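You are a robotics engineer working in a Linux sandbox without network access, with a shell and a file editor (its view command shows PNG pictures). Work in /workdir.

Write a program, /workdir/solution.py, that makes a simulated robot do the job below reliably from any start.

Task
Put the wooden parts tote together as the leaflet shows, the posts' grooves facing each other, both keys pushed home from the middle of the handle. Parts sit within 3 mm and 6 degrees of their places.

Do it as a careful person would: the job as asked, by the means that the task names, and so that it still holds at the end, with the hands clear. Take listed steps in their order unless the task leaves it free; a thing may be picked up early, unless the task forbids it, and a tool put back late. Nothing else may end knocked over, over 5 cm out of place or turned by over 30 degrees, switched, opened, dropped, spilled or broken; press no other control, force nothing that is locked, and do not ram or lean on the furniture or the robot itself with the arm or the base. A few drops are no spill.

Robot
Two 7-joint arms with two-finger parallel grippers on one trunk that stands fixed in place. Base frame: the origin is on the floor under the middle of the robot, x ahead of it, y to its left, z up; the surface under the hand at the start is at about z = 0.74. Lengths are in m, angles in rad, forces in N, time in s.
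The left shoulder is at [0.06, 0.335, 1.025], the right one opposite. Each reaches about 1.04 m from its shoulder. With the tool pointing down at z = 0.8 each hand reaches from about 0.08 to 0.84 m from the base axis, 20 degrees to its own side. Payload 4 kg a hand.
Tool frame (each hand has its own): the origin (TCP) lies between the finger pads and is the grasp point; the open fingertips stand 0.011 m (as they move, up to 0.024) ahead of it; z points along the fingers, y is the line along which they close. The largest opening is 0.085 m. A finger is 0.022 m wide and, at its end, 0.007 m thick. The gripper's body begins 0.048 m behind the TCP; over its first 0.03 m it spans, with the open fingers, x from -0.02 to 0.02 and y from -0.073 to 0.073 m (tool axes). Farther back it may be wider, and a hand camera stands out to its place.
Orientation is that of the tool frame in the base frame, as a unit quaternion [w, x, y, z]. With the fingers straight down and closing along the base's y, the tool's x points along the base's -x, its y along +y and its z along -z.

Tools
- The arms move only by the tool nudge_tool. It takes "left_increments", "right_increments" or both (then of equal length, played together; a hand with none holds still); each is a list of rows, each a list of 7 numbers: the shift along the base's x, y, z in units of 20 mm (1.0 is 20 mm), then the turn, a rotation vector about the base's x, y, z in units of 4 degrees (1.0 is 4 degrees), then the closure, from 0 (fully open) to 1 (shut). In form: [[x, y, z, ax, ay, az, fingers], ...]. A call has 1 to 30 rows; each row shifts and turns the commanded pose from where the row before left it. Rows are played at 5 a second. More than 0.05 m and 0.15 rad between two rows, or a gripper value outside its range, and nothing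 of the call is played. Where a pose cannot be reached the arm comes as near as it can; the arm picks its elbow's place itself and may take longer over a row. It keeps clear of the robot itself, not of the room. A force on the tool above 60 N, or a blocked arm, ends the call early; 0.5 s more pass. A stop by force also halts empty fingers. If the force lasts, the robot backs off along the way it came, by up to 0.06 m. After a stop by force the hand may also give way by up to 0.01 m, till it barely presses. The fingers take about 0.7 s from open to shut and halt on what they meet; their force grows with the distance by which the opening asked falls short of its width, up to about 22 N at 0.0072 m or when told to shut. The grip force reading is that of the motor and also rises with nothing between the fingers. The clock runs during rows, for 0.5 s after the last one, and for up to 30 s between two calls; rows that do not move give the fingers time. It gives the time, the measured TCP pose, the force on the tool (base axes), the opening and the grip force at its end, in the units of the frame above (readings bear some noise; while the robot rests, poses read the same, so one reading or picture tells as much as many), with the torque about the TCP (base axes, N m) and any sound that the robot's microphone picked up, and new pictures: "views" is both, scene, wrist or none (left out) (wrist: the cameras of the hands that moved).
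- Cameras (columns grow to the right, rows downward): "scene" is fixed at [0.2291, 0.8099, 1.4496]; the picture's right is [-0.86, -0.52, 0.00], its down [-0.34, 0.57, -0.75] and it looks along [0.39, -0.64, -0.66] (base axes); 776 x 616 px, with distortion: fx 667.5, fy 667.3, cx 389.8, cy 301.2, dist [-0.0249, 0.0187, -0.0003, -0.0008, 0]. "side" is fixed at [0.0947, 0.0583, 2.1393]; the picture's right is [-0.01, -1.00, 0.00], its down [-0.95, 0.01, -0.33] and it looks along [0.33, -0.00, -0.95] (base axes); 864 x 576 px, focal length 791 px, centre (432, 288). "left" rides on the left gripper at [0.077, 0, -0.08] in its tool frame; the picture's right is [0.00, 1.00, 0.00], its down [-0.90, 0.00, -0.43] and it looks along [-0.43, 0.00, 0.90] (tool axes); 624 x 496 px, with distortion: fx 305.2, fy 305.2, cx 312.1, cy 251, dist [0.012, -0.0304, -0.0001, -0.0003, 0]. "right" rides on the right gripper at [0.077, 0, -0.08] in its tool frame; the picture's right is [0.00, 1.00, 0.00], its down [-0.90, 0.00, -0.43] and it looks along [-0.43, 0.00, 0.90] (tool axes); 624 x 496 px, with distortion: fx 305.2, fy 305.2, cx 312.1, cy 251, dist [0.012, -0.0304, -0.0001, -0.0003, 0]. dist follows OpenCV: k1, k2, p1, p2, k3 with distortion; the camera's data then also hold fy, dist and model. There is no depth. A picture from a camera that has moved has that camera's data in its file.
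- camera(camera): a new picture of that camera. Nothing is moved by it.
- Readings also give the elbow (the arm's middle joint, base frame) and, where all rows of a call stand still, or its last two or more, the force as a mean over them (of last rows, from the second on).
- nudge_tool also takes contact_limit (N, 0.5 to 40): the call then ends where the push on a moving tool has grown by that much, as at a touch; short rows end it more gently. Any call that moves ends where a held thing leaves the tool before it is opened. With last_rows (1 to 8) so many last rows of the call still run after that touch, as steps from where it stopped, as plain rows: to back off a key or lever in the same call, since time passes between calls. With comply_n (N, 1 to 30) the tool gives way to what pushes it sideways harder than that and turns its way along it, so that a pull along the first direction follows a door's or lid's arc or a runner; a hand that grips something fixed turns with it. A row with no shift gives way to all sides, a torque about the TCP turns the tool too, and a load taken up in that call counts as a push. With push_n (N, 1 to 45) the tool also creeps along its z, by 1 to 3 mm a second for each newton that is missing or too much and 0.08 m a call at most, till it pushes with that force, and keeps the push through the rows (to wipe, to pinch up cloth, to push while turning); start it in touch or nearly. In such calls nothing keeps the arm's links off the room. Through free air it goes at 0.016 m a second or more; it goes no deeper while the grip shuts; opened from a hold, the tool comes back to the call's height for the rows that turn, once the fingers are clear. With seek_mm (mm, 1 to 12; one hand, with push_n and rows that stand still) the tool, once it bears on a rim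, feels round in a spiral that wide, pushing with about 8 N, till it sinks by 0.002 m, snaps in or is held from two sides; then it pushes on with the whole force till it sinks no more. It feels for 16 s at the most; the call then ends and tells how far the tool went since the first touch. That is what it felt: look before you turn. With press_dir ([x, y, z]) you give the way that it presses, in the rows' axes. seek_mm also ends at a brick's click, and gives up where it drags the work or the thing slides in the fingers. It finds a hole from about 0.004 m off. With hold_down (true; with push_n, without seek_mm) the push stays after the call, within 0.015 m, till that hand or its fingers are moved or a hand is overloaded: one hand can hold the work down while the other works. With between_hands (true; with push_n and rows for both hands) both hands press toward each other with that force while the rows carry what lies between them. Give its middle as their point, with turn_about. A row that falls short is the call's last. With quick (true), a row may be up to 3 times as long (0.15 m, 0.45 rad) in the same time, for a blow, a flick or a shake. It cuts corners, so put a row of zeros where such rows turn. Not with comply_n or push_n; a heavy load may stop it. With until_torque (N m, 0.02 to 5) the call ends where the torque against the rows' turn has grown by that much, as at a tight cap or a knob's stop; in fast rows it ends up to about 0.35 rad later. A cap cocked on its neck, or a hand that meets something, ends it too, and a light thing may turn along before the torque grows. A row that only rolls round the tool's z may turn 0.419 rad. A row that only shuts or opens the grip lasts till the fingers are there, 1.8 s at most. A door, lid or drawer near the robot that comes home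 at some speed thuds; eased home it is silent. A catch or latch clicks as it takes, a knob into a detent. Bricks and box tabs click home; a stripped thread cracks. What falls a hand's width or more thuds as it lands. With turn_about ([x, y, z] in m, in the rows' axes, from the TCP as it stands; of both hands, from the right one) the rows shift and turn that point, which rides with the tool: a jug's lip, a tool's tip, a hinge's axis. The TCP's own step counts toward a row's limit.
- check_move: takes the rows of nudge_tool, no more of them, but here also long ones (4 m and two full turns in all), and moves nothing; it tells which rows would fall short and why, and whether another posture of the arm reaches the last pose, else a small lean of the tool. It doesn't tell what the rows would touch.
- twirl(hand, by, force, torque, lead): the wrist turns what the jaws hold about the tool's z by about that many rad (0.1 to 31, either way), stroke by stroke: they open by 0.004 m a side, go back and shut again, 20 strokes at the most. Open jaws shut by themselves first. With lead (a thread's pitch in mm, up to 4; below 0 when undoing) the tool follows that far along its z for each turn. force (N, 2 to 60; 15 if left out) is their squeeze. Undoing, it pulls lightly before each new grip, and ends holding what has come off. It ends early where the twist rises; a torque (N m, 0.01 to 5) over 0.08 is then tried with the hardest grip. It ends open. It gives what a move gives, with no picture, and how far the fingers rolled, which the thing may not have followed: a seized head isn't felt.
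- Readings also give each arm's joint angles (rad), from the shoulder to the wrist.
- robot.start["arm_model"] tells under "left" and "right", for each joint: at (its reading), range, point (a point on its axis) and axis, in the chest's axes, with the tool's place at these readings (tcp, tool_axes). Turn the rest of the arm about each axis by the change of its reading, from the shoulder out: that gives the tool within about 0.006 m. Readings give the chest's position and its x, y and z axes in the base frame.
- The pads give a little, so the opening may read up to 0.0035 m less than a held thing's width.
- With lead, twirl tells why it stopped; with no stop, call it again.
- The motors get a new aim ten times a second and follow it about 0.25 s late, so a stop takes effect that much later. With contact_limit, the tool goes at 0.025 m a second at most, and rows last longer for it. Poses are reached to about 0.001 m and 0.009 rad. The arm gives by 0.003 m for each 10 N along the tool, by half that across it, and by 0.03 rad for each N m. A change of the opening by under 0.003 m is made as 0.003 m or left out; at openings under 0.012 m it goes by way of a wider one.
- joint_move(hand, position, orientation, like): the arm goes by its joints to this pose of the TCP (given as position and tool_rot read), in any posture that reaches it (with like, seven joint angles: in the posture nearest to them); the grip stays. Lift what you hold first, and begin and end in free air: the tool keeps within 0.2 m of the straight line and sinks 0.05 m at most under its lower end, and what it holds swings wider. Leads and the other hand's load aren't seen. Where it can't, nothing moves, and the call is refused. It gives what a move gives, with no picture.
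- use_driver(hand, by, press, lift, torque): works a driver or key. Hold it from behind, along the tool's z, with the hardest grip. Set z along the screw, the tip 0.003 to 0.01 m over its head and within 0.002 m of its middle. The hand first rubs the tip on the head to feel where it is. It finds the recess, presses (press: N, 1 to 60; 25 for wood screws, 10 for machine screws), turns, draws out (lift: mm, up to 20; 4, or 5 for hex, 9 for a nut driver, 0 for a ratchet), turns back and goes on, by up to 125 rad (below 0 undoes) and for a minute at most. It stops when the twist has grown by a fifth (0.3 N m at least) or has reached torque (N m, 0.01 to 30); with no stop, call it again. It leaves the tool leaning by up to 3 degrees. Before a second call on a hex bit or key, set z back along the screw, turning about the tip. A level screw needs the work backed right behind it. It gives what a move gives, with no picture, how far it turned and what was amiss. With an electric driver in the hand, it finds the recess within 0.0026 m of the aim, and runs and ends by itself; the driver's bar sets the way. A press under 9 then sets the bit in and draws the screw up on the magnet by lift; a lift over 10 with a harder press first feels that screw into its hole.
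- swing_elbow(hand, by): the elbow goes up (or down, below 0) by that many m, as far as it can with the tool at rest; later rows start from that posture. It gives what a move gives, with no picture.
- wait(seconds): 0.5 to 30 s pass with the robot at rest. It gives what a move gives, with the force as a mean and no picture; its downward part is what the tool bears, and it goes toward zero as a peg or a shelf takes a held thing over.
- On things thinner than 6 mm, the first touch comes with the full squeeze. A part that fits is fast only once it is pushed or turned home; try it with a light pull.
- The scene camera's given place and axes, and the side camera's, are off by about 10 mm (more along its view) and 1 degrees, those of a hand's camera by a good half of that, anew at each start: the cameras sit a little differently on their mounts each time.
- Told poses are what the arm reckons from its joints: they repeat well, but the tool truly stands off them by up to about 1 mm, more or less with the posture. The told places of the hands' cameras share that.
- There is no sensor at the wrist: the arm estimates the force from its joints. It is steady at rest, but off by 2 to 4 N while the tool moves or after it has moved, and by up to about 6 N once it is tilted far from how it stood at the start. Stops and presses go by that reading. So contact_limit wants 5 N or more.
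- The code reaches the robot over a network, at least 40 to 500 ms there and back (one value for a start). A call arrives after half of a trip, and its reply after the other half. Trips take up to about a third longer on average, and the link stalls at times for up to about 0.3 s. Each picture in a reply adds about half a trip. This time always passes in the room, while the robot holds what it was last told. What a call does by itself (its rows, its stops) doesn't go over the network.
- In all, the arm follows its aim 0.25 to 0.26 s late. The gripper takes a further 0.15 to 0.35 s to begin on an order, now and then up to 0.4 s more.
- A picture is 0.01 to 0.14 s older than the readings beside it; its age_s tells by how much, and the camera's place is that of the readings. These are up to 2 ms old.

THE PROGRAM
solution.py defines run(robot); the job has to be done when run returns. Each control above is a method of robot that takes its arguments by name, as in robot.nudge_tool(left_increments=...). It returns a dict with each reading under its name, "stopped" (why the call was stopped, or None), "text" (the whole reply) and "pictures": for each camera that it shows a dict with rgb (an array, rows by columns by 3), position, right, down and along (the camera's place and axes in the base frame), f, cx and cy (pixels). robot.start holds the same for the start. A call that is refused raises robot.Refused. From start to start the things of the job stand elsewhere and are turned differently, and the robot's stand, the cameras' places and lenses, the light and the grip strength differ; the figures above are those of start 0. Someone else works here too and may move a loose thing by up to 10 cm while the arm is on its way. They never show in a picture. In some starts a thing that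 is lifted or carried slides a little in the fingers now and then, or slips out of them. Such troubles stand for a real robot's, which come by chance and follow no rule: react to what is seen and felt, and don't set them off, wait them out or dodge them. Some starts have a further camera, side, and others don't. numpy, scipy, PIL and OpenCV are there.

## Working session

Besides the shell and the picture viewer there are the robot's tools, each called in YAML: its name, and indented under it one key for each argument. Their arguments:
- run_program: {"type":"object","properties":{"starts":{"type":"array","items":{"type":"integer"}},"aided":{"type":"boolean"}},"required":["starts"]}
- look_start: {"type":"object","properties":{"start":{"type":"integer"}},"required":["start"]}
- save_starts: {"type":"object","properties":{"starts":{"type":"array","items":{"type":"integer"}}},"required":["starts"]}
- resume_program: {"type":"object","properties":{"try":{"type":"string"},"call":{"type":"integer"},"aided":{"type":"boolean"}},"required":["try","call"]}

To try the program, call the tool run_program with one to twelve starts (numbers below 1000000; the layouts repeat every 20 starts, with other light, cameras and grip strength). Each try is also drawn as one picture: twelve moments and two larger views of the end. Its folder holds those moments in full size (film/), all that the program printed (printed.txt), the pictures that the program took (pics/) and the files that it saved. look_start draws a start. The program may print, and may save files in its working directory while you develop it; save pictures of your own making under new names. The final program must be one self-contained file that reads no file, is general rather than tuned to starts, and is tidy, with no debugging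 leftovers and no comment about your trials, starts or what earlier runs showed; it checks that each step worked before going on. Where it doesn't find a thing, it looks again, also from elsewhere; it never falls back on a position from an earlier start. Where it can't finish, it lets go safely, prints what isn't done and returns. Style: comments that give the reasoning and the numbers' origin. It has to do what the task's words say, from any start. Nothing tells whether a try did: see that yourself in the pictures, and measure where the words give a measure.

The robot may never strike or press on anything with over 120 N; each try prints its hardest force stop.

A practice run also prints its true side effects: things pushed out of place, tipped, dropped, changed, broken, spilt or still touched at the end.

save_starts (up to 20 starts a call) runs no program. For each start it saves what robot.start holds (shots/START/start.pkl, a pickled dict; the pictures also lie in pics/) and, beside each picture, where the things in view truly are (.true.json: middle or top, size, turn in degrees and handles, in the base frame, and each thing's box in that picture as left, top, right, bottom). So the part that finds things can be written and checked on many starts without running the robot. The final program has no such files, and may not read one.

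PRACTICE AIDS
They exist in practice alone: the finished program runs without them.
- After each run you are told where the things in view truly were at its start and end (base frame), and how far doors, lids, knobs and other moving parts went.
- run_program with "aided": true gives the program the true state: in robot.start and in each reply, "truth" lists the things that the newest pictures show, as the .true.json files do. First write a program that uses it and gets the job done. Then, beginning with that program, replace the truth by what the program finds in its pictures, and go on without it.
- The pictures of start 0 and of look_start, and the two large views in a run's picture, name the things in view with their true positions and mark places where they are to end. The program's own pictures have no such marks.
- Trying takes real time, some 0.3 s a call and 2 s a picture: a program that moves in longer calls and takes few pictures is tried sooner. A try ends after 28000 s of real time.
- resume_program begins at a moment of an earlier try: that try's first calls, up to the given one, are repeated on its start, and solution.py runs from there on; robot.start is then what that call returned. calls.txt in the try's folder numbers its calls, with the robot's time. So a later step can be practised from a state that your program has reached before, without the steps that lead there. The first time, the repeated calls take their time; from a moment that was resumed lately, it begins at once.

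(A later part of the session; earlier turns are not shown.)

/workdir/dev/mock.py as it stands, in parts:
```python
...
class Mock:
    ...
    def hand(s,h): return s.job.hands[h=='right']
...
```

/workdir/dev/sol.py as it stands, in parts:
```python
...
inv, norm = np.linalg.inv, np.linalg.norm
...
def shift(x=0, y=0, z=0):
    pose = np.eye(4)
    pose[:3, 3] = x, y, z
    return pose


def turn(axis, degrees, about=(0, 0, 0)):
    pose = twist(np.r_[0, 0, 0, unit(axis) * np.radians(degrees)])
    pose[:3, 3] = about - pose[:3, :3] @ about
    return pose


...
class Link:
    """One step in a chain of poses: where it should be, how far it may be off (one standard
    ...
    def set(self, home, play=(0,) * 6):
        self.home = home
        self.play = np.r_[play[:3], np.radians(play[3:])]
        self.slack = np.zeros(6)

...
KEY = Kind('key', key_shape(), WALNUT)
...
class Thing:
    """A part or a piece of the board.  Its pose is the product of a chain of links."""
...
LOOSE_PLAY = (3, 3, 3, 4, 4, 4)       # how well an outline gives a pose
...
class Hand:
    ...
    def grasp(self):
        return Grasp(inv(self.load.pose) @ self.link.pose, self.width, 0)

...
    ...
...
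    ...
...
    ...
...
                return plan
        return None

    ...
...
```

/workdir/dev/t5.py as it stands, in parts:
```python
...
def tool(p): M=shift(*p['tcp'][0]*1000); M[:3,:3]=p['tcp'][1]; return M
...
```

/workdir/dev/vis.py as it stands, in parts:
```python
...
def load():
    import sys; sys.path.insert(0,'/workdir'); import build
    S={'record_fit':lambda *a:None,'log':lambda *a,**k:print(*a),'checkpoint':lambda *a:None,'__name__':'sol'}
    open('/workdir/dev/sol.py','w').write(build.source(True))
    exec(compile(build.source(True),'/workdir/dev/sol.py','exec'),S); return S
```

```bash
        raise Trouble(f'no {kind.name} was found on the table')
'''
s=s.replace('''

class Cell:''','''# Where a loose part may lie: between the table's front edge and the leaflet, and on top of the tote at most.
TABLE_SPAN = np.array([(-222, -640, -20), (158, 640, 190)])
# From 300 mm a hand's camera takes in some 500 mm.
SWEEP = [(-50, -330, 0), (-50, 330, 0), (-30, 0, 0), (-50, -520, 0), (-50, 520, 0)]


class Cell:''')
open(p,'w').write(s)
E
cat > src/50_job.py <<'E'


# ---------------------------------------------------------------- the leaflet

class Seat:
    """A part's place in the tote, in the base's frame.

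    The part goes in along `way` (in its own frame) by `stroke`.  It first meets the things of the
    kind `host` at its `joints`.  `play` is how loosely it sits once it is in.
    """

    def __init__(self, kind, pose, stroke, host, joints, play, way=-Z):
        self.kind, self.pose, self.stroke, self.host, self.play, self.way = kind, pose, stroke, host, play, way
        self.joints = np.array(joints, float)
        self.part = None

    def poses(self):
        """All but the posts and keys fit either way round."""
        return [self.pose] if self.kind in (POST, KEY) else [self.pose, self.pose @ turn(Z, 180)]


def ends(y):
    return [(0, j * y, 0) for j in SIGNS]


def leaflet():
    """The seats of steps 2 to 9; the first step, the base, lies ready.  Within a step, the far seats come first."""
    x, y = CORNER
    across, panel_play = turn(Z, 90), (0.5, 0.5, 0.1, 0.05, 0.4, 0.3)
    return [
        # Each post is turned so that its grooves face its two neighbours.
        *(Seat(POST, shift(i * x, j * y, 4) @ turn(Z, yaw), 14, BASE, [(11, 11, 0), (-11, -11, 0)], (0.2, 0.2, 0.1, 0.3, 0.3, 0.6))
          for i, j, yaw in ((1, 1, 180), (1, -1, 90), (-1, 1, -90), (-1, -1, 0))),
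        Seat(LONG, shift(z=11.5), 6.5, BASE, ends(92), (0.3, 0.4, 0.1, 0.05, 0.6, 0.2)),
        *(Seat(END, shift(0, j * y, FLOOR) @ across, 80, POST, ends(54), panel_play) for j in SIGNS),
        *(Seat(SIDE, shift(i * x, 0, FLOOR), 80, POST, ends(99), panel_play) for i in SIGNS),
        *(Seat(SHORT, shift(0, 51 * j, FLOOR) @ across, 79, SIDE, ends(56), (0.5, 0.5, 0.1, 0.1, 0.8, 2)) for j in (1, -1, 0)),
        *(Seat(RAIL, shift(i * x, 0, 4 + POST_TOP), 13, POST, ends(y), (0.4, 0.4, 0.15, 0.05, 0.3, 0.2)) for i in SIGNS),
        Seat(HANDLE, shift(z=156), 32, END, ends(y), (0.6, 0.8, 0.15, 0.05, 0.3, 0.2)),
        # A key goes outward from the handle's middle, till its head lies against the tenon.
        *(Seat(KEY, turn(Z, yaw) @ shift(0, y - 2.9, 168), 25.2, END, [(3.8, 25, 4), (-3.8, 25, 4)], (0.7, 1, 0.3, 1, 1, 3), Y)
          for yaw in (0, 180))]


# ---------------------------------------------------------------- holds

# How each kind is held to be set in: the axis along which the fingers close, the part's width there,
# the spot (x, y), how low the pads' lowest corner comes, and how much less that hold is liked.
HOLDS = {
    POST: [(X, 22, (0, 0), 66, 0), (Y, 22, (0, 0), 66, 0)],
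    LONG: [(X, 6, (0, y), 38, abs(y) / 15) for y in (0, 25, -25)],
    END: [(X, 6, (0, 0), 140, 0), (Y, 22, (0, 0), 141, 0.5)],
    SIDE: [(X, 6, (0, y), 50, abs(y) / 15) for y in (0, 25, -25)],
    # The long divider crosses a short one's middle.
    SHORT: [(X, 6, (0, j * y), 41, y / 60) for y in (19, 25, 30, 35, 39) for j in SIGNS],
    RAIL: [(X, 22, (0, 0), -4, 0)],
    HANDLE: [(X, 36, (0, 0), -4, 0)],
    # The pads stay behind the head's face, which comes to lie against the tenon.
    KEY: [(X, 15.7, (0, -13), 3, 0)]}

# How else a part may be taken up where it lies: the axis, the width and the spot (x, y, z).  A panel
# that lies flat is taken from edge to edge; the spots leave room for the other hand to take it over.
LOOSE_HOLDS = {
    POST: [(axis, 22, (0, 0, z)) for axis in (X, Y) for z in (80, 35, 15)],
    LONG: [(axis, width, (0, j * y, z)) for axis, width, z in ((Z, 66, 33), (X, 6, 45), (X, 6, 15)) for y in (30, 55, 78) for j in SIGNS],
    END: [(Y, 22, (0, 0, 153)), (X, 6, (0, 0, 153))] + [(X, 6, (0, j * 40, z)) for z in (15, 65) for j in SIGNS],
    SIDE: [(axis, width, (0, j * y, z)) for axis, width, z in ((Z, 79, 39.4), (X, 6, 64), (X, 6, 15)) for y in (40, 60, 85) for j in SIGNS],
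    SHORT: [(axis, width, (0, j * y, z)) for axis, width, z in ((Z, 59.5, 30), (X, 6, 45), (X, 6, 15)) for y in (20, 42) for j in SIGNS],
    RAIL: [(axis, width, (0, y, 4.5)) for axis, width in ((X, 22), (Z, 9)) for y in (0, 50, -50, 85, -85)],
    HANDLE: [(axis, width, (0, y, 6)) for axis, width in ((X, 36), (Z, 12)) for y in (0, 50, -50, 85, -85)],
    KEY: [(X, 15.7, (0, -13, 8)), (X, 7.6, (0, 18, 3.8)), (Z, 7.6, (0, 18, 3.8))]}

TILTS = (0, 12, -12, 24, -24, 35, -35, 45, -45)
SPARES = (20, 10)         # the fingers open this much wider than a part to take it; the second where room is short
AJAR = 12                 # and this much to let go
HOVER = 45                # over a part or a seat, before the hand comes straight down


def grasps(kind):
    """The holds of a kind at each tilt.  A tilt about the closing axis keeps the pads flat on the part."""
    for (axis, width, spot, lowest, cost), side, tilt in itertools.product(HOLDS[kind], SIGNS, TILTS):
        angle = np.radians(tilt)
        height = lowest + PAD_MIDDLE * np.cos(angle) + PAD_WIDTH / 2 * abs(np.sin(angle))
        tool = frame((*spot, height), side * axis, -Z) @ turn(Y, tilt) @ shift(z=PAD_MIDDLE - fingertip(width))
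        yield Grasp(tool, width, cost + (tilt / 40) ** 2)


def upward(tool):
    """The way up that stays between the pads."""
    return unit(Z - tool[:3, 1] * tool[2, 1])


def pad_area(kind, grasp):
    """How many mm2 of the part lie against the pad that has less of it."""
    grid = np.array([(x, 0, fingertip(grasp.width) - z) for x in np.arange(-10, 11, 2.) for z in np.arange(0.5, 36)])
    return min(2 * (kind.shape.distance(carry(grasp.tool, grid + side * (grasp.width / 2 - 1) * Y), 1) <= 0).sum() for side in SIGNS)


def loose_grasps(part, obstacles):
    """The loose holds at each tilt from upright, each as deep as the things around the part allow."""
    for (axis, width, spot), tilt in itertools.product(LOOSE_HOLDS[part.kind], TILTS):
        closing = part.pose[:3, :3] @ axis
        if abs(closing[2]) < 0.8:
            tool = (frame(carry(part.pose, spot), closing, closing * closing[2] - Z) @ turn(Y, tilt)
                    @ shift(z=PAD_MIDDLE - fingertip(width)))
            for _ in range(6):
                lack = 1.5 - clearance(hand_shape(round(width)), tool, obstacles, 2)
                if lack <= 0:
                    area = pad_area(part.kind, Grasp(inv(part.pose) @ tool, width, 0))
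                    if area >= 30:
                        for side in (0, 180):
                            yield Grasp(inv(part.pose) @ tool @ turn(Z, side), width, 0.3 + (tilt / 40) ** 2 + 60 / area)
                    break
                tool = shift(*(lack + 0.2) * upward(tool)) @ tool


# ---------------------------------------------------------------- planning

Take = namedtuple('Take', 'hand part grasp')
Plan = namedtuple('Plan', 'hand part grasp seat pose')


class Planner(Cell):
    """Chooses hands and holds."""

    def short_of(self, seat, pose, by):
        """Where a part is when it has `by` still to go to its seat, if all sits where it should.  A key
        is kept 0.8 mm over the handle, in the middle of the room that the tenon's hole leaves it."""
        return self.base.pose @ pose @ shift(*-by * seat.way + 0.8 * Z * (seat.kind is KEY))

    @staticmethod
    def pick_poses(take):
        """The tool over the part, on it, and with the part lifted a little."""
        tool = take.part.pose @ take.grasp.tool
        return take.hand.leaned(shift(*HOVER * upward(tool)) @ tool), tool, shift(z=18) @ tool

    def place_poses(self, plan):
        """The tool over the seat, with the part about to enter, with it home, and drawn back."""
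        hand, _, grasp, seat, pose = plan
        entry, home = (self.short_of(seat, pose, by) @ grasp.tool for by in (seat.stroke + 12, 0))
        return hand.leaned(shift(z=18) @ entry), entry, home, hand.leaned(shift(z=HOVER + 10) @ home)

    def takes(self, parts):
        """All ways to take one of the parts that an arm can reach, each with its cost."""
        options = []
        for part in parts:
            loose = loose_grasps(part, self.obstacles(part)) if part.own.play[2] > 1 else []
            for grasp, hand in itertools.product([*grasps(part.kind), *loose], self.hands):
                take = Take(hand, part, grasp)
                if abs((part.pose @ grasp.tool)[2, 1]) < 0.8:
                    strain = hand.strain(np.array(self.pick_poses(take))).max()
                    options.append((strain + grasp.cost + norm(part.pose[:2, 3] - hand.shoulder[:2]) / 400, take))
        return sorted((option for option in options if option[0] < np.inf), key=lambda option: option[0])

    def plans(self, takes, seat):
        """Those of the takes with which the hand also reaches a seat, the easiest first."""
        options = []
        for (cost, take), pose in itertools.product(takes, seat.poses()):
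            plan = Plan(*take, seat, pose)
            options.append((cost + 1.5 * take.hand.strain(np.array(self.place_poses(plan))).max(), plan))
        return [plan for cost, plan in sorted(options, key=lambda option: option[0]) if cost < np.inf]

    def spare(self, take):
        """By how much the fingers can open to come down on a part; 0 if they can't come down on it."""
        hand, part, grasp = take[:3]
        over, on, _ = self.pick_poses(Take(hand, part, grasp))
        way, others = [over] + line(over, on, 8), self.obstacles(part)
        for spare in SPARES:
            wide = hand_shape(round(min(grasp.width + spare, WIDEST)))
            if self.is_clear(hand, wide, way, others, 1.2) and self.is_clear(hand, wide, way, part.solid, 2.5):
                return spare
        return 0

    def can_place(self, plan, margin=2):
        hand, part, grasp = plan[:3]
        above, entry, home, away = self.place_poses(plan)
        others = self.obstacles(part)
        shut, ajar = (hand_shape(round(grasp.width + spare)) for spare in (0, AJAR))
        return (self.is_clear(hand, shut, line(above, entry, 8) + line(entry, home, 8), others, margin)
                and self.is_clear(hand, ajar, [home] + line(home, away, 8), join(others, part.kind.shape.at(home @ inv(grasp.tool))), margin))

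    def can_carry(self, take, start, goal):
        """Whether a route leads from one tool pose to another, with a part in the hand and the other arm parked."""
        hand, part, grasp = take[:3]
        shape = join(hand_shape(round(grasp.width)), part.kind.shape.at(inv(grasp.tool)))
        parked = self.other(hand).body(self.parking(self.other(hand))).grown(25)
        start = self.lifted(shape, start, self.obstacles(part))
        return bool(self.route(hand, shape, start, goal, join(self.obstacles(part), parked), hand.posture(start).roll))

    def direct_plan(self, takes, seat):
        """The easiest way for one hand to take a part and set it in, or None."""
        for plan in self.plans(takes, seat):
            if (self.can_place(plan) and self.spare(plan)
                    and self.can_carry(plan, plan.part.pose @ plan.grasp.tool, self.place_poses(plan)[0])):
                return plan
        return None

    def meetings(self, giver, seat):
        """For a part in one hand: poses of the part in front of the robot, each with the hold by which the other
        hand can take it there and set it in."""
        taker, kind = self.other(giver.hand), giver.part.kind
        held = hand_shape(round(min(giver.grasp.width + AJAR, WIDEST))).at(giver.grasp.tool)
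        turns = np.tile(SAME, (600, 1, 1))
        turns[:, :3, :3] = Rotation.random(len(turns), np.random.default_rng(0)).as_matrix()
        places = [shift(x, self.kit.pose[1, 3] + y, TABLE_Z + 330) for x in (400, 480) for y in (-100, 0, 100)]
        poses = np.concatenate([place @ turns @ shift(*-giver.grasp.tool[:3, 3]) for place in places])
        giving = giver.hand.strain(poses @ giver.grasp.tool)
        obstacles = self.obstacles(giver.part)
        for plan in self.plans([(grasp.cost, Take(taker, giver.part, grasp)) for grasp in grasps(kind)], seat):
            wide = hand_shape(round(plan.grasp.width + SPARES[0]))
            way = [plan.grasp.tool @ shift(z=-back) for back in range(0, 61, 10)]
            if (min(clearance(wide, tool, held, 6) for tool in way) >= 5
                    and min(clearance(wide, tool, kind.shape, 4) for tool in way) >= 4 and self.can_place(plan)):
                strains = giving + np.maximum(*(taker.strain(poses @ tool) for tool in way[::6]))
                for k in np.argsort(strains)[:12]:
                    gives, takes = poses[k] @ giver.grasp.tool, [poses[k] @ tool for tool in way]
                    if (strains[k] < 1 and self.is_clear(giver.hand, held.at(inv(giver.grasp.tool)), [gives], obstacles, 30)
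                            and self.is_clear(taker, wide, takes, obstacles, 30)
                            and taker.arm_clearance(takes, giver.hand.body(gives)) > 40):
                        yield poses[k], plan
                        break

    def first_take(self, parts, seat):
        """How to take one of the parts: so that it can be set in at once, or else handed over."""
        takes = self.takes(parts)
        plan = self.direct_plan(takes, seat)
        if plan:
            return Take(*plan[:3])
        for _, take in takes:
            if self.spare(take):
                for pose, _ in itertools.islice(self.meetings(take, seat), 2):
                    if self.can_carry(take, take.part.pose @ take.grasp.tool, pose @ take.grasp.tool):
                        return take
        return None


# ---------------------------------------------------------------- the job

ATTEMPTS = 8              # at one seat, before the job is given up
HOME_WITHIN = 2, 4        # mm and degrees; the task allows 3 and 6


class Job(Planner):
    def __init__(self, robot):
        super().__init__(robot)
        self.seats = leaflet()
        self.origin = None

    # ---- taking a part

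    def confirm(self, part, hand):
        """Looks at a part from just above it.  Someone may have moved it."""
        before, views = part.pose, self.look(hand)
        fit(views, self.things)
        #DEV log('  pick look', part.own.slack[:3].round(2), np.degrees(part.own.slack[3:]).round(2), 'arm', hand.link.slack[:3].round(2))
        if part.kind is POST and read_grooves(views, self.things, part):
            raise Trouble("the post's grooves face another way")
        length, degrees = apart(before, part.pose)
        if borne_out(views, self.things, part) < 0.5 or length > 4 or degrees > 8:
            self.lose(part)
            raise Trouble(f'the {part.kind.name} is not where it was')

    def close_on(self, take, tool):
        """Slides the open fingers over a part and shuts them.  Where that fails they are drawn back."""
        hand, part, grasp = take[:3]
        start, gap = hand.tool, hand.gap
        if not hand.move(*line(hand.tool, tool, 6), contact_limit=8):
            hand.set_gap(0)
            if -PAD_GIVE < hand.gap - grasp.width < 2:
                return True
            hand.set_gap(gap)
        hand.move(start)
        return False

    def pick(self, take):
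        hand, part, grasp = take
        over, on, _ = self.pick_poses(take)
        self.travel(hand, over, min(grasp.width + self.spare(take), WIDEST), [on])
        self.confirm(part, hand)
        if not self.close_on(take, hand.reading_for(hand.link.pose, part.pose @ grasp.tool)):
            self.lose(part)
            raise Trouble(f'the fingers missed the {part.kind.name}')
        self.origin = part.pose
        hand.hold(part, grasp)
        self.rise(hand)

    def observe(self, part, eyes):
        """Looks at a held part and at the tote.  The part may have slid or turned between the pads."""
        views, start = self.look(*eyes), part.own.pose
        slides = np.array([(x, 0, z, 0, np.radians(tilt), 0) for x in range(-8, 9) for z in range(-8, 17)
                           for tilt in np.arange(-8, 8.1, 0.8)])

        def trial(guess):
            part.own.home, part.own.slack = part.own.home @ guess, part.own.slack * (0, 1, 0, 1, 0, 1)
            slide, gain = vote(views, self.things, part, slides)
            if gain > 8:
                part.own.home = part.own.home @ twist(slide)
            #DEV log('   slide', slide[[0, 2]], np.degrees(slide[4]).round(1), round(gain), level=2)

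        trial(SAME)
        fit(views, self.things)
        share = borne_out(views, self.things, part)
        if share < 0.55:
            results = []
            for x, tilt in itertools.product((0, 15, -15), range(-45, 46, 15)):
                part.own.set(start, GRIP_PLAY)
                trial(shift(x) @ turn(Y, tilt))
                found, expected = fit(views, self.things, only=part)[part]
                results.append((2 * found - expected, part.own.pose))
            part.own.set(max(results, key=lambda result: result[0])[1], GRIP_PLAY)
            fit(views, self.things)
            share = borne_out(views, self.things, part)
        #DEV log('  observe', round(share, 2), 'moved', untwist(inv(start) @ part.own.pose)[:3].round(1), np.degrees(untwist(inv(start) @ part.own.pose)[3:]).round(1), 'base', self.base.own.slack[:2].round(2))
        if share < 0.4:
            part.own.set(start, GRIP_PLAY)
            raise Trouble(f'the {part.kind.name} is not in the fingers as it was')
        # A slide within the pads' plane is for good; across it, the pads still hold the part as they did.
        part.own.home = part.own.home @ twist(part.own.slack * (1, 0, 1, 0, 1, 0))
        part.own.slack = part.own.slack * (0, 1, 0, 1, 0, 1)

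    def hand_over(self, giver, seat):
        """Passes a part that is held in a way that doesn't suit its seat to the other hand."""
        part, taker = giver.load, self.other(giver)
        self.park(taker)
        for pose, plan in itertools.islice(self.meetings(Take(giver, part, giver.grasp), seat), 8):
            if self.try_travel(giver, [pose @ giver.grasp.tool]):
                taker.set_gap(plan.grasp.width + SPARES[0])
                if self.try_travel(taker, [part.pose @ plan.grasp.tool @ shift(z=-60)]):
                    break
        else:
            return False
        #DEV log('HANDOVER', giver.name, plan.grasp.tool[:3, 3].round(), plan.grasp.tool[:3, 2].round(2))
        before = part.pose
        self.observe(part, self.hands)
        if apart(before, part.pose)[0] > 8 or apart(before, part.pose)[1] > 8:
            raise Trouble(f'the {part.kind.name} has turned in the fingers')
        taker.move(taker.reading_for(taker.link.pose, part.pose @ plan.grasp.tool @ shift(z=-45)))
        if not self.close_on(plan, taker.reading_for(taker.link.pose, part.pose @ plan.grasp.tool)):
            raise Trouble(f'the {taker.name} hand missed the {part.kind.name}')
        giver.load = None
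        taker.hold(part, plan.grasp)
        giver.set_gap(min(giver.width + AJAR, WIDEST))
        giver.move(*line(giver.tool, giver.tool @ shift(z=-50), 10))
        return True

    def put_back(self, hand):
        """Lowers a held part to where it was taken from, till it touches, and lets go."""
        part = hand.load
        tool = hand.reading_for(part.pose, self.origin)
        self.travel(hand, hand.leaned(shift(z=20) @ self.lifted(self.in_hand(hand), tool, self.obstacles())))
        hand.move(*line(hand.tool, shift(z=10) @ tool, 5), *line(shift(z=10) @ tool, tool, 2), contact_limit=6)
        hand.load = None
        self.lose(part)
        hand.set_gap(min(hand.width + AJAR, WIDEST))
        hand.move(hand.leaned(shift(*HOVER * upward(tool)) @ hand.tool))

    # ---- setting it in

    def hosts(self, seat, pose):
        """Each joint's point at the moment of entry, and the thing that it enters."""
        points = carry(self.short_of(seat, pose, seat.stroke), seat.joints)
        built = [thing for thing in self.things if thing.kind is seat.host and (thing.seat or thing is self.base)]
        return [(point, min(built, key=lambda thing: norm((thing.pose[:3, 3] - point)[:2]))) for point in points]

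    def target(self, seat, pose, depth):
        """Where the part should be when it is `depth` deep in its joints, these being where they were last seen."""
        points, moves = [], []
        for point, host in self.hosts(seat, pose):
            ideal = chained(host.links[:-1]) @ host.own.home if host.seat else host.pose
            points.append(point)
            moves.append(carry(host.pose @ inv(ideal), point) - point)
        span = points[0] - points[1]
        yaw = angle_about(Z, span, span + moves[0] - moves[1])
        return shift(*np.mean(moves, 0)) @ turn(Z, yaw, np.mean(points, 0)) @ self.short_of(seat, pose, seat.stroke - depth)

    def miss(self, plan, depth):
        """How far each joint of the part is from where it should be at a depth, in the seat's axes."""
        _, part, _, seat, pose = plan
        return carry(inv(self.target(seat, pose, depth)) @ part.pose, seat.joints) - seat.joints

    def bring(self, plan, depth, offset=SAME):
        """The tool reading that has the part at a depth in its joints."""
        hand, part, _, seat, pose = plan
        return hand.reading_for(part.pose, self.target(seat, pose, depth) @ offset)

    def watch(self, plan):
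        """Brings the free hand's camera to where it tells the most about the joints, beside the carrying hand's."""
        hand, part, _, seat, pose = plan
        watcher = self.other(hand)
        if watcher.gap < WIDEST - 3:
            watcher.set_gap(WIDEST)
        hosts = self.hosts(seat, pose)
        trial = Link(SAME, ARM_PLAY)
        columns, firmness = unknowns([trial] + [link for thing in self.things for link in thing.links])
        errors = np.concatenate([leverage(part.links, np.tile(point, (3, 1)), np.eye(3), columns)
                                 - leverage(host.links, np.tile(point, (3, 1)), np.eye(3), columns) for point, host in hosts])

        def knowledge(view):
            marks = Marks(view, self.things)
            slopes = marks.slopes(columns) * marks.weight[:, None] / MARK_ERROR
            return slopes.T @ slopes

        def doubt(tool):
            trial.home = tool
            hands = join(hand.shape, hand_shape(85).at(tool)).grown(2)
            known = own + knowledge(View(watcher.picture, hands, trial, watcher.mount))
            return np.sqrt(np.trace(errors @ np.linalg.solve(known, errors.T)) / len(errors))

        own = np.diag(firmness) + knowledge(View(hand.picture, hand.shape.grown(2), hand.link, hand.mount))
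        stroke = [self.other_arm(watcher).at(shift(*(tool - hand.tool)[:3, 3])) for tool in self.place_poses(plan)]
        middle = np.mean([point for point, _ in hosts], 0)
        goals = list(self.vantages(watcher, middle, (190, 240, 300, 360), (20, 35, 50), keep_free=stroke))
        goals.sort(key=lambda tool: doubt(tool) * (1 + 0.15 * watcher.strain(tool)))
        #DEV log('  watch', len(goals), 'doubt', [round(float(doubt(g)), 2) for g in goals[:1] + goals[-1:]], goals and (carry(goals[0], CAMERA[:3, 3]) - middle).round())
        return [hand, watcher] if self.try_travel(watcher, goals) else [hand]

    def poise(self, plan, offset):
        """Stands the part 1 mm before its joints.  The joints of the arm stick, and don't follow a small
        correction, so each try is a fresh approach from 2 mm off."""
        hand, part, _, seat, pose = plan
        for k in range(3):
            tool = self.bring(plan, -1.2, offset)
            back = carry(turn(Z, 137 * k), (1.5, 0, 0)) - 2 * part.pose[:3, :3] @ seat.way
            hand.move(shift(*back) @ tool, tool)
            miss = carry(inv(self.target(seat, pose, -1.2) @ offset) @ part.pose, seat.joints) - seat.joints
            #DEV log('   poise', miss.round(2).tolist(), level=2)
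            if abs(miss * (1 - abs(seat.way))).max() < 0.4 + 0.15 * k:
                break

    def push(self, plan, eyes, offset):
        """One try at the joints.  Returns whether the part went home."""
        hand, part, _, seat, _ = plan
        self.poise(plan, offset)
        # Each edge that a part has to pass is met slowly; in between it just slides.
        for depth, step in ((4, 1), (seat.stroke + (1 if seat.kind is KEY else 2.5), 3)):
            stopped = hand.move(*line(hand.aim, self.bring(plan, depth, offset if step == 1 else SAME), step), contact_limit=6)
            #DEV log('  pushed to', depth, self.miss(plan, min(depth, seat.stroke)).round(2).tolist(), hand.force, bool(stopped))
            if (-self.miss(plan, min(depth, seat.stroke)) @ seat.way).max() > 2.5:
                break
        self.observe(part, eyes)
        #DEV log('  seen', self.miss(plan, seat.stroke).round(2).tolist())
        return (-self.miss(plan, seat.stroke) @ seat.way).max() < 1.5

    def insert(self, plan, eyes):
        """Gets a part home.  Where it lands on a rim instead, it is drawn back, seen anew and tried a little aside."""
        hand, part, _, seat, _ = plan
        sideways = (X, Z) if seat.kind is KEY else (X, Y)
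        for k in range(6):
            hand.move(*line(hand.aim, self.bring(plan, -3), 4), contact_limit=15)
            self.observe(part, eyes)
            if not self.can_place(plan._replace(grasp=hand.grasp), 0.3):
                raise Trouble(f'the {part.kind.name} has slid too far in the fingers')
            angle = np.radians(137 * k)
            if self.push(plan, eyes, shift(*0.5 * (k > 1) * (np.cos(angle) * sideways[0] + np.sin(angle) * sideways[1]))):
                return
            hand.move(*line(hand.aim, shift(*part.pose[:3, :3] @ seat.way * -(3 + seat.stroke + self.miss(plan, seat.stroke) @ seat.way).max()) @ hand.aim, 4),
                      contact_limit=15)
        raise Trouble(f'the {part.kind.name} would not go in')

    def place(self, plan):
        hand, part, grasp, seat, pose = plan
        above, entry, home, away = self.place_poses(plan)
        self.travel(hand, above, onward=[entry, home, away])
        hand.move(*line(above, entry, 5), contact_limit=10)
        eyes = self.watch(plan)
        self.observe(part, eyes)
        self.insert(plan, eyes)
        hand.load = None
        part.links = (*self.base.links, Link(pose, seat.play))
        hand.set_gap(grasp.width + AJAR)
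        hand.move(hand.leaned(shift(z=HOVER + 10) @ hand.tool))
        if not self.sits(part, seat, self.look(*eyes)):
            self.lose(part)
            raise Trouble(f'the {part.kind.name} did not stay in its place')
        part.seat, seat.part = seat, part

    def sits(self, part, seat, views):
        """Whether the views show a part in its seat, once its model is left free to be elsewhere."""
        part.own.play = Link(SAME, LOOSE_PLAY).play
        fit(views, self.things, (6, 5, 4, 3), only=part)
        fit(views, self.things, (2, 1.5))
        share = borne_out(views, self.things, part)
        middle = shift(*(part.kind.shape.corners.min((0, 1)) + part.kind.shape.corners.max((0, 1))) / 2)
        length, degrees = apart(part.own.home @ middle, part.own.pose @ middle)
        #DEV log('  SITS', round(share, 2), round(length, 2), round(degrees, 2), part.own.slack[:3].round(2), np.degrees(part.own.slack[3:]).round(2))
        part.own.play = Link(SAME, seat.play).play
        fit(views, self.things, (2, 1.5))
        return share > 0.45 and length < HOME_WITHIN[0] and degrees < HOME_WITHIN[1]

    # ---- the whole

    def holder(self):
        return next((hand for hand in self.hands if hand.load), None)

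    def fetch(self, seat):
        """Gets a part for a seat into a hand."""
        parts = [part for part in self.parts if part.kind is seat.kind and not part.seat] or [self.search(seat.kind)]
        take = self.first_take(parts, seat)
        if not take:
            for part in parts:
                self.lose(part)
            raise Trouble(f'no hand can take a {seat.kind.name} where it lies')
        #DEV log('PLAN', seat.kind.name, seat.pose[:2, 3].round(), take.hand.name, 'from', take.part.own.home[:2, 3].round(), 'tool z', take.grasp.tool[:3, 2].round(2), 'y', take.grasp.tool[:3, 1].round(2), 'at', take.grasp.tool[:3, 3].round())
        self.pick(take)

    def deliver(self, hand, seat):
        """Sets in the part that a hand holds, by way of the other hand if need be."""
        for _ in range(2):
            for plan in self.plans([(0, Take(hand, hand.load, hand.grasp))], seat):
                if self.can_place(plan, 1) and self.can_carry(plan, hand.tool, self.place_poses(plan)[0]):
                    return self.place(plan)
            if not self.hand_over(hand, seat):
                break
            hand = self.other(hand)
        kind = hand.load.kind
        self.put_back(hand)
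        raise Trouble(f'the {kind.name} could not be brought to its seat as it was held')

    def fill(self, seat):
        """Whatever goes wrong, the hands first get clear, and the next attempt begins from how things then stand."""
        for attempt in range(ATTEMPTS):
            try:
                for hand in self.hands if attempt else []:
                    self.rise(hand)
                if not self.holder():
                    self.fetch(seat)
                return self.deliver(self.holder(), seat)
            except Trouble as trouble:
                print(f'Setback: {trouble}.')
                #DEV log('TROUBLE', trouble); checkpoint(self)
        raise Trouble(f'a {seat.kind.name} could not be set in')

    def build(self):
        if not self.kit.home[2, 3]:
            self.survey()
        for seat in self.seats:
            if not seat.part:
                #DEV checkpoint(self)
                self.fill(seat)

    def withdraw(self):
        for hand in self.hands:
            self.rise(hand)
        if self.holder():
            self.put_back(self.holder())
        for hand in sorted(self.hands, key=lambda hand: -hand.tool[2, 3]):
            self.travel(hand, self.parking(hand))


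def run(robot):
    job = Job(robot)
    for stage in (job.build, job.withdraw):
        try:
            stage()
        except Trouble as trouble:
            print(f'Stopped: {trouble}.')
    missing = [seat.kind.name for seat in job.seats if not seat.part]
    print('Not set in: ' + ', '.join(missing) if missing else 'The tote is complete.')
E
python3 - <<'E'
p='/workdir/src/40_cell.py'; s=open(p).read()
old=s[s.index("    def rise(self, hand):"):s.index("    def follow")]
new='''    @staticmethod
    def lifted(shape, tool, obstacles):
        """The first pose straight above a tool pose at which a shape on it is out of any rack or joint."""
        above = [shift(z=height) @ tool for height in range(0, 121, 6)]
        return next((pose for pose in above if clearance(shape, pose, obstacles, 4) >= 4), above[-1])

    def rise(self, hand):
        tool = self.lifted(self.in_hand(hand), hand.tool, self.obstacles())
        if hand.play(line(hand.tool, tool, 4), contact_limit=20):
            raise Trouble(f'the {hand.name} hand is caught')

'''
s=s.replace(old,new); open(p,'w').write(s)
E
cd dev; python3 - <<'E'
s=open('mock.py').read()
s=s[:s.index("Cell.calibrate=")]+'''Cell.calibrate=lambda self,views:print('views',len(views)) if len(views)<8 else None
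S['read_grooves']=lambda *a:False
S['borne_out']=lambda *a:1
close0=Job.close_on
def close_on(self,take,tool): self.robot.width=take.grasp.width; return close0(self,take,tool)
Job.close_on=close_on
def search(self,kind):
    k=self.robot.keys.pop(0); c=np.array(k['centre'])*1000
    pose=shift(*c)@turn(Z,k['yaw']-90)@turn(Y,k['tilt'])@shift(0,-6.3,-7.9)
    self.look_round(c-(0,0,8),38,4)
    part=Thing(KEY,self.kit,Link(inv(self.kit.pose)@pose,LOOSE_PLAY)); self.parts.append(part); return part
Job.search=search
if __name__=='__main__':
  for i in map(int,sys.argv[2:]):
    s,k,keys=starts.load(i); m=Mock(s); m.keys=keys; job=m.job=Job(m); job.rough_board=lambda:shift(*k,754); t=time.time()
    for p,y in zip(job.parts,(-90,0,-90,180)): p.own.home=p.own.home@turn(Z,y)
    try: job.build(); job.withdraw(); res='ok'
    except Trouble as e:
        import traceback,pickle; res='FAIL '+str(e)+' '+' '.join(f.name for f in traceback.extract_tb(e.__traceback__))
    print('start',i,k,res,'calls',m.calls,'rows',m.rows,'pics',m.pics,'cpu',round(time.time()-t),flush=True)
'''
s=s.replace("a[0]=='PLAN'","a[0] in('PLAN','HANDOVER','TROUBLE')")
open('mock.py','w').write(s)
E
(timeout 550 python3 mock.py 0 0 8 19 > /tmp/m1.txt 2>&1 &  timeout 550 python3 mock.py 0 2 4 13 > /tmp/m2.txt 2>&1; wait); grep -v "PLAN \(post\|long\|end\|side\|short\|top\|handle\)" /tmp/m1.txt /tmp/m2.txt -h | cut -c1-200 | tail -50
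```

```text
Setback: no hand can take a key where it lies.
TROUBLE no hand can take a key where it lies
Setback: no hand can take a key where it lies.
TROUBLE no hand can take a key where it lies
Traceback (most recent call last):
  File "/workdir/dev/mock.py", line 44, in <module>
    try: job.build(); job.withdraw(); res='ok'
         ~~~~~~~~~^^
  File "/workdir/dev/sol.py", line 1901, in build
    self.fill(seat)
    ~~~~~~~~~^^^^^^
  File "/workdir/dev/sol.py", line 1888, in fill
    self.fetch(seat)
    ~~~~~~~~~~^^^^^^
  File "/workdir/dev/sol.py", line 1859, in fetch
    parts = [part for part in self.parts if part.kind is seat.kind and not part.seat] or [self.search(seat.kind)]
                                                                                          ~~~~~~~~~~~^^^^^^^^^^^
  File "/workdir/dev/mock.py", line 35, in search
    k=self.robot.keys.pop(0); c=np.array(k['centre'])*1000
IndexError: pop from empty list
PLAN key [  0. 102.] right from [ -43. -306.] tool z [ 0.  0. -1.] y [1. 0. 0.] at [  0. -13.  27.]
PLAN key [  -0. -102.] right from [ -85. -443.] tool z [ 0.  0. -1.] y [1. 0. 0.] at [  0. -13.  27.]
start 2 [565. -30.] ok calls 298 rows 2862 pics 169 cpu 49
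PLAN key [  0. 102.] right from [ -35. -315.] tool z [ 0.  0. -1.] y [1. 0. 0.] at [  0. -13.  27.]
PLAN key [  -0. -102.] right from [ -42. -381.] tool z [ 0.  0. -1.] y [1. 0. 0.] at [  0. -13.  27.]
start 4 [465. -30.] ok calls 293 rows 2836 pics 169 cpu 43
PLAN key [  0. 102.] right from [ -44. -306.] tool z [ 0.  0. -1.] y [1. 0. 0.] at [  0. -13.  27.]
Setback: no hand can take a key where it lies.
TROUBLE no hand can take a key where it lies
Traceback (most recent call last):
  File "/workdir/dev/mock.py", line 44, in <module>
    try: job.build(); job.withdraw(); res='ok'
         ~~~~~~~~~^^
  File "/workdir/dev/sol.py", line 1901, in build
    self.fill(seat)
    ~~~~~~~~~^^^^^^
  File "/workdir/dev/sol.py", line 1888, in fill
    self.fetch(seat)
    ~~~~~~~~~~^^^^^^
  File "/workdir/dev/sol.py", line 1859, in fetch
    parts = [part for part in self.parts if part.kind is seat.kind and not part.seat] or [self.search(seat.kind)]
                                                                                          ~~~~~~~~~~~^^^^^^^^^^^
  File "/workdir/dev/mock.py", line 35, in search
    k=self.robot.keys.pop(0); c=np.array(k['centre'])*1000
IndexError: pop from empty list
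```

```bash
cd /workdir/dev; cat > k1.py <<'E'
import sys; args=sys.argv[1:]; sys.argv=['x','-1']
from mock import *
def setup(i,upto):
    s,k,keys=starts.load(i); m=Mock(s); job=m.job=Job(m); job.kit.set(shift(*k,754))
    for seat in job.seats[:upto]:
        part=next(p for p in job.parts if p.kind is seat.kind and not p.seat)
        part.links=(*job.base.links,Link(seat.pose,seat.play)); part.seat=seat; seat.part=part
    return job,keys
if __name__=='__main__':
  for i in map(int,args):
    job,keys=setup(i,15)
    for k in keys:
        c=np.array(k['centre'])*1000
        pose=shift(*c)@turn(Z,k['yaw']-90)@turn(Y,k['tilt'])@shift(0,-6.3,-7.9)
        part=Thing(KEY,job.kit,Link(inv(job.kit.pose)@pose,LOOSE_PLAY)); job.parts.append(part)
        res=[]
        for seat in job.seats[15:]:
            t=time.time(); takes=job.takes([part]); plan=job.direct_plan(takes,seat)
            r=f'direct {plan.hand.name} {np.degrees(np.arcsin(plan.grasp.tool[1,2])):.0f}' if plan else ('handover' if job.first_take([part],seat) else f'NONE takes {len(takes)} ok {sum(job.spare(t)>0 for _,t in takes)}')
            res.append(r+f' {time.time()-t:.0f}s')
        print(i,job.kit.pose[:2,3],(c-job.kit.pose[:3,3]).round(),k['yaw'],k['tilt'],res,flush=True); job.parts.remove(part)
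E
(timeout 550 python3 k1.py 0 1 3 5 6 7 8 10 11 > /tmp/m1.txt 2>&1 &  timeout 550 python3 k1.py 12 13 14 15 16 17 18 19 > /tmp/m2.txt 2>&1; wait); cat /tmp/m1.txt /tmp/m2.txt | cut -c1-200
```

```text
0 [615. 120.] [ -28. -351.    8.] 36.0 0 ['NONE takes 28 ok 24 5s', 'direct right 0 0s']
0 [615. 120.] [-122. -439.   -6.] 36.0 0 ['NONE takes 24 ok 23 5s', 'direct right 0 0s']
1 [615.  20.] [ -75. -271.    8.] -70.0 0 ['NONE takes 68 ok 66 12s', 'direct right 0 0s']
1 [615.  20.] [ -29. -375.    8.] 0.0 0 ['NONE takes 14 ok 14 3s', 'direct right 0 0s']
3 [615.  20.] [ -46. -332.    8.] -177.0 0 ['NONE takes 20 ok 12 3s', 'NONE takes 20 ok 12 2s']
3 [615.  20.] [-167. -430.   -6.] 45.0 0 ['NONE takes 28 ok 26 5s', 'direct right 0 0s']
5 [565.  20.] [ -29. -315.    8.] 0.0 0 ['direct right 0 0s', 'direct right 0 0s']
5 [565.  20.] [-131. -432.   -6.] -94.0 0 ['NONE takes 45 ok 13 3s', 'NONE takes 45 ok 13 3s']
6 [615. 120.] [ -56. -294.    8.] -131.0 0 ['NONE takes 68 ok 32 8s', 'direct right 0 0s']
6 [615. 120.] [ -54. -411.    8.] -45.0 0 ['NONE takes 60 ok 48 11s', 'direct right 0 0s']
7 [465. -30.] [ -29. -315.    8.] 0.0 0 ['direct right 0 0s', 'direct right 0 0s']
7 [465. -30.] [-113. -461.   -6.] 23.0 0 ['NONE takes 17 ok 17 4s', 'NONE takes 17 ok 17 3s']
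8 [665.  20.] [ -29. -315.    8.] 0.0 0 ['NONE takes 18 ok 11 2s', 'direct right 0 0s']
8 [665.  20.] [-171. -420.    3.] 139.0 31 ['NONE takes 32 ok 0 1s', 'NONE takes 32 ok 0 1s']
10 [615. -30.] [ -29. -315.    8.] 0.0 0 ['direct right 0 0s', 'NONE takes 14 ok 12 2s']
10 [615. -30.] [-163. -432.   -6.] 121.0 0 ['direct right 0 0s', 'direct right 0 0s']
11 [565. -30.] [ -67. -301.    8.] 56.0 0 ['direct right 0 0s', 'direct right 0 0s']
11 [565. -30.] [ -77. -419.   -6.] 4.0 0 ['NONE takes 6 ok 0 0s', 'NONE takes 6 ok 0 1s']
12 [565.  70.] [ -29. -315.    8.] 0.0 0 ['NONE takes 37 ok 35 6s', 'direct right 0 0s']
12 [565.  70.] [ -29. -375.    8.] 0.0 0 ['NONE takes 29 ok 12 3s', 'direct right 0 0s']
13 [465.  20.] [ -50. -304.    8.] 161.0 0 ['direct right 0 0s', 'direct right 0 0s']
13 [465.  20.] [ -88. -436.   -6.] -41.0 0 ['NONE takes 20 ok 4 1s', 'NONE takes 20 ok 4 1s']
14 [515.  20.] [-176. -261.    8.] 14.0 0 ['NONE takes 50 ok 27 10s', 'NONE takes 50 ok 27 5s']
14 [515.  20.] [-180. -377.    8.] 27.0 0 ['NONE takes 12 ok 12 3s', 'NONE takes 12 ok 12 2s']
15 [665.  20.] [ -20. -340.    8.] -92.0 0 ['NONE takes 54 ok 48 8s', 'direct right 0 0s']
15 [665.  20.] [ -98. -457.   -6.] 33.0 0 ['NONE takes 49 ok 45 8s', 'direct right 0 0s']
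16 [615.  20.] [ -78. -271.    8.] -41.0 0 ['NONE takes 51 ok 22 5s', 'direct right 0 1s']
16 [615.  20.] [-104. -424.   -6.] 32.0 0 ['NONE takes 28 ok 7 2s', 'NONE takes 28 ok 7 2s']
17 [465.  20.] [ -29. -315.    8.] 0.0 0 ['direct right 0 0s', 'direct right 0 0s']
17 [465.  20.] [-110. -430.   -6.] 171.0 0 ['NONE takes 14 ok 0 1s', 'NONE takes 14 ok 0 0s']
18 [515.  70.] [ -51. -304.    8.] 178.0 0 ['NONE takes 45 ok 33 6s', 'direct right 0 0s']
18 [515.  70.] [ -29. -375.    8.] 0.0 0 ['direct right 0 0s', 'direct right 0 0s']
19 [515.  70.] [-174. -304.    8.] 145.0 0 ['NONE takes 36 ok 16 11s', 'NONE takes 36 ok 16 11s']
19 [515.  70.] [-120. -417.   -1.] 28.0 90 ['NONE takes 0 ok 0 0s', 'NONE takes 0 ok 0 0s']
```

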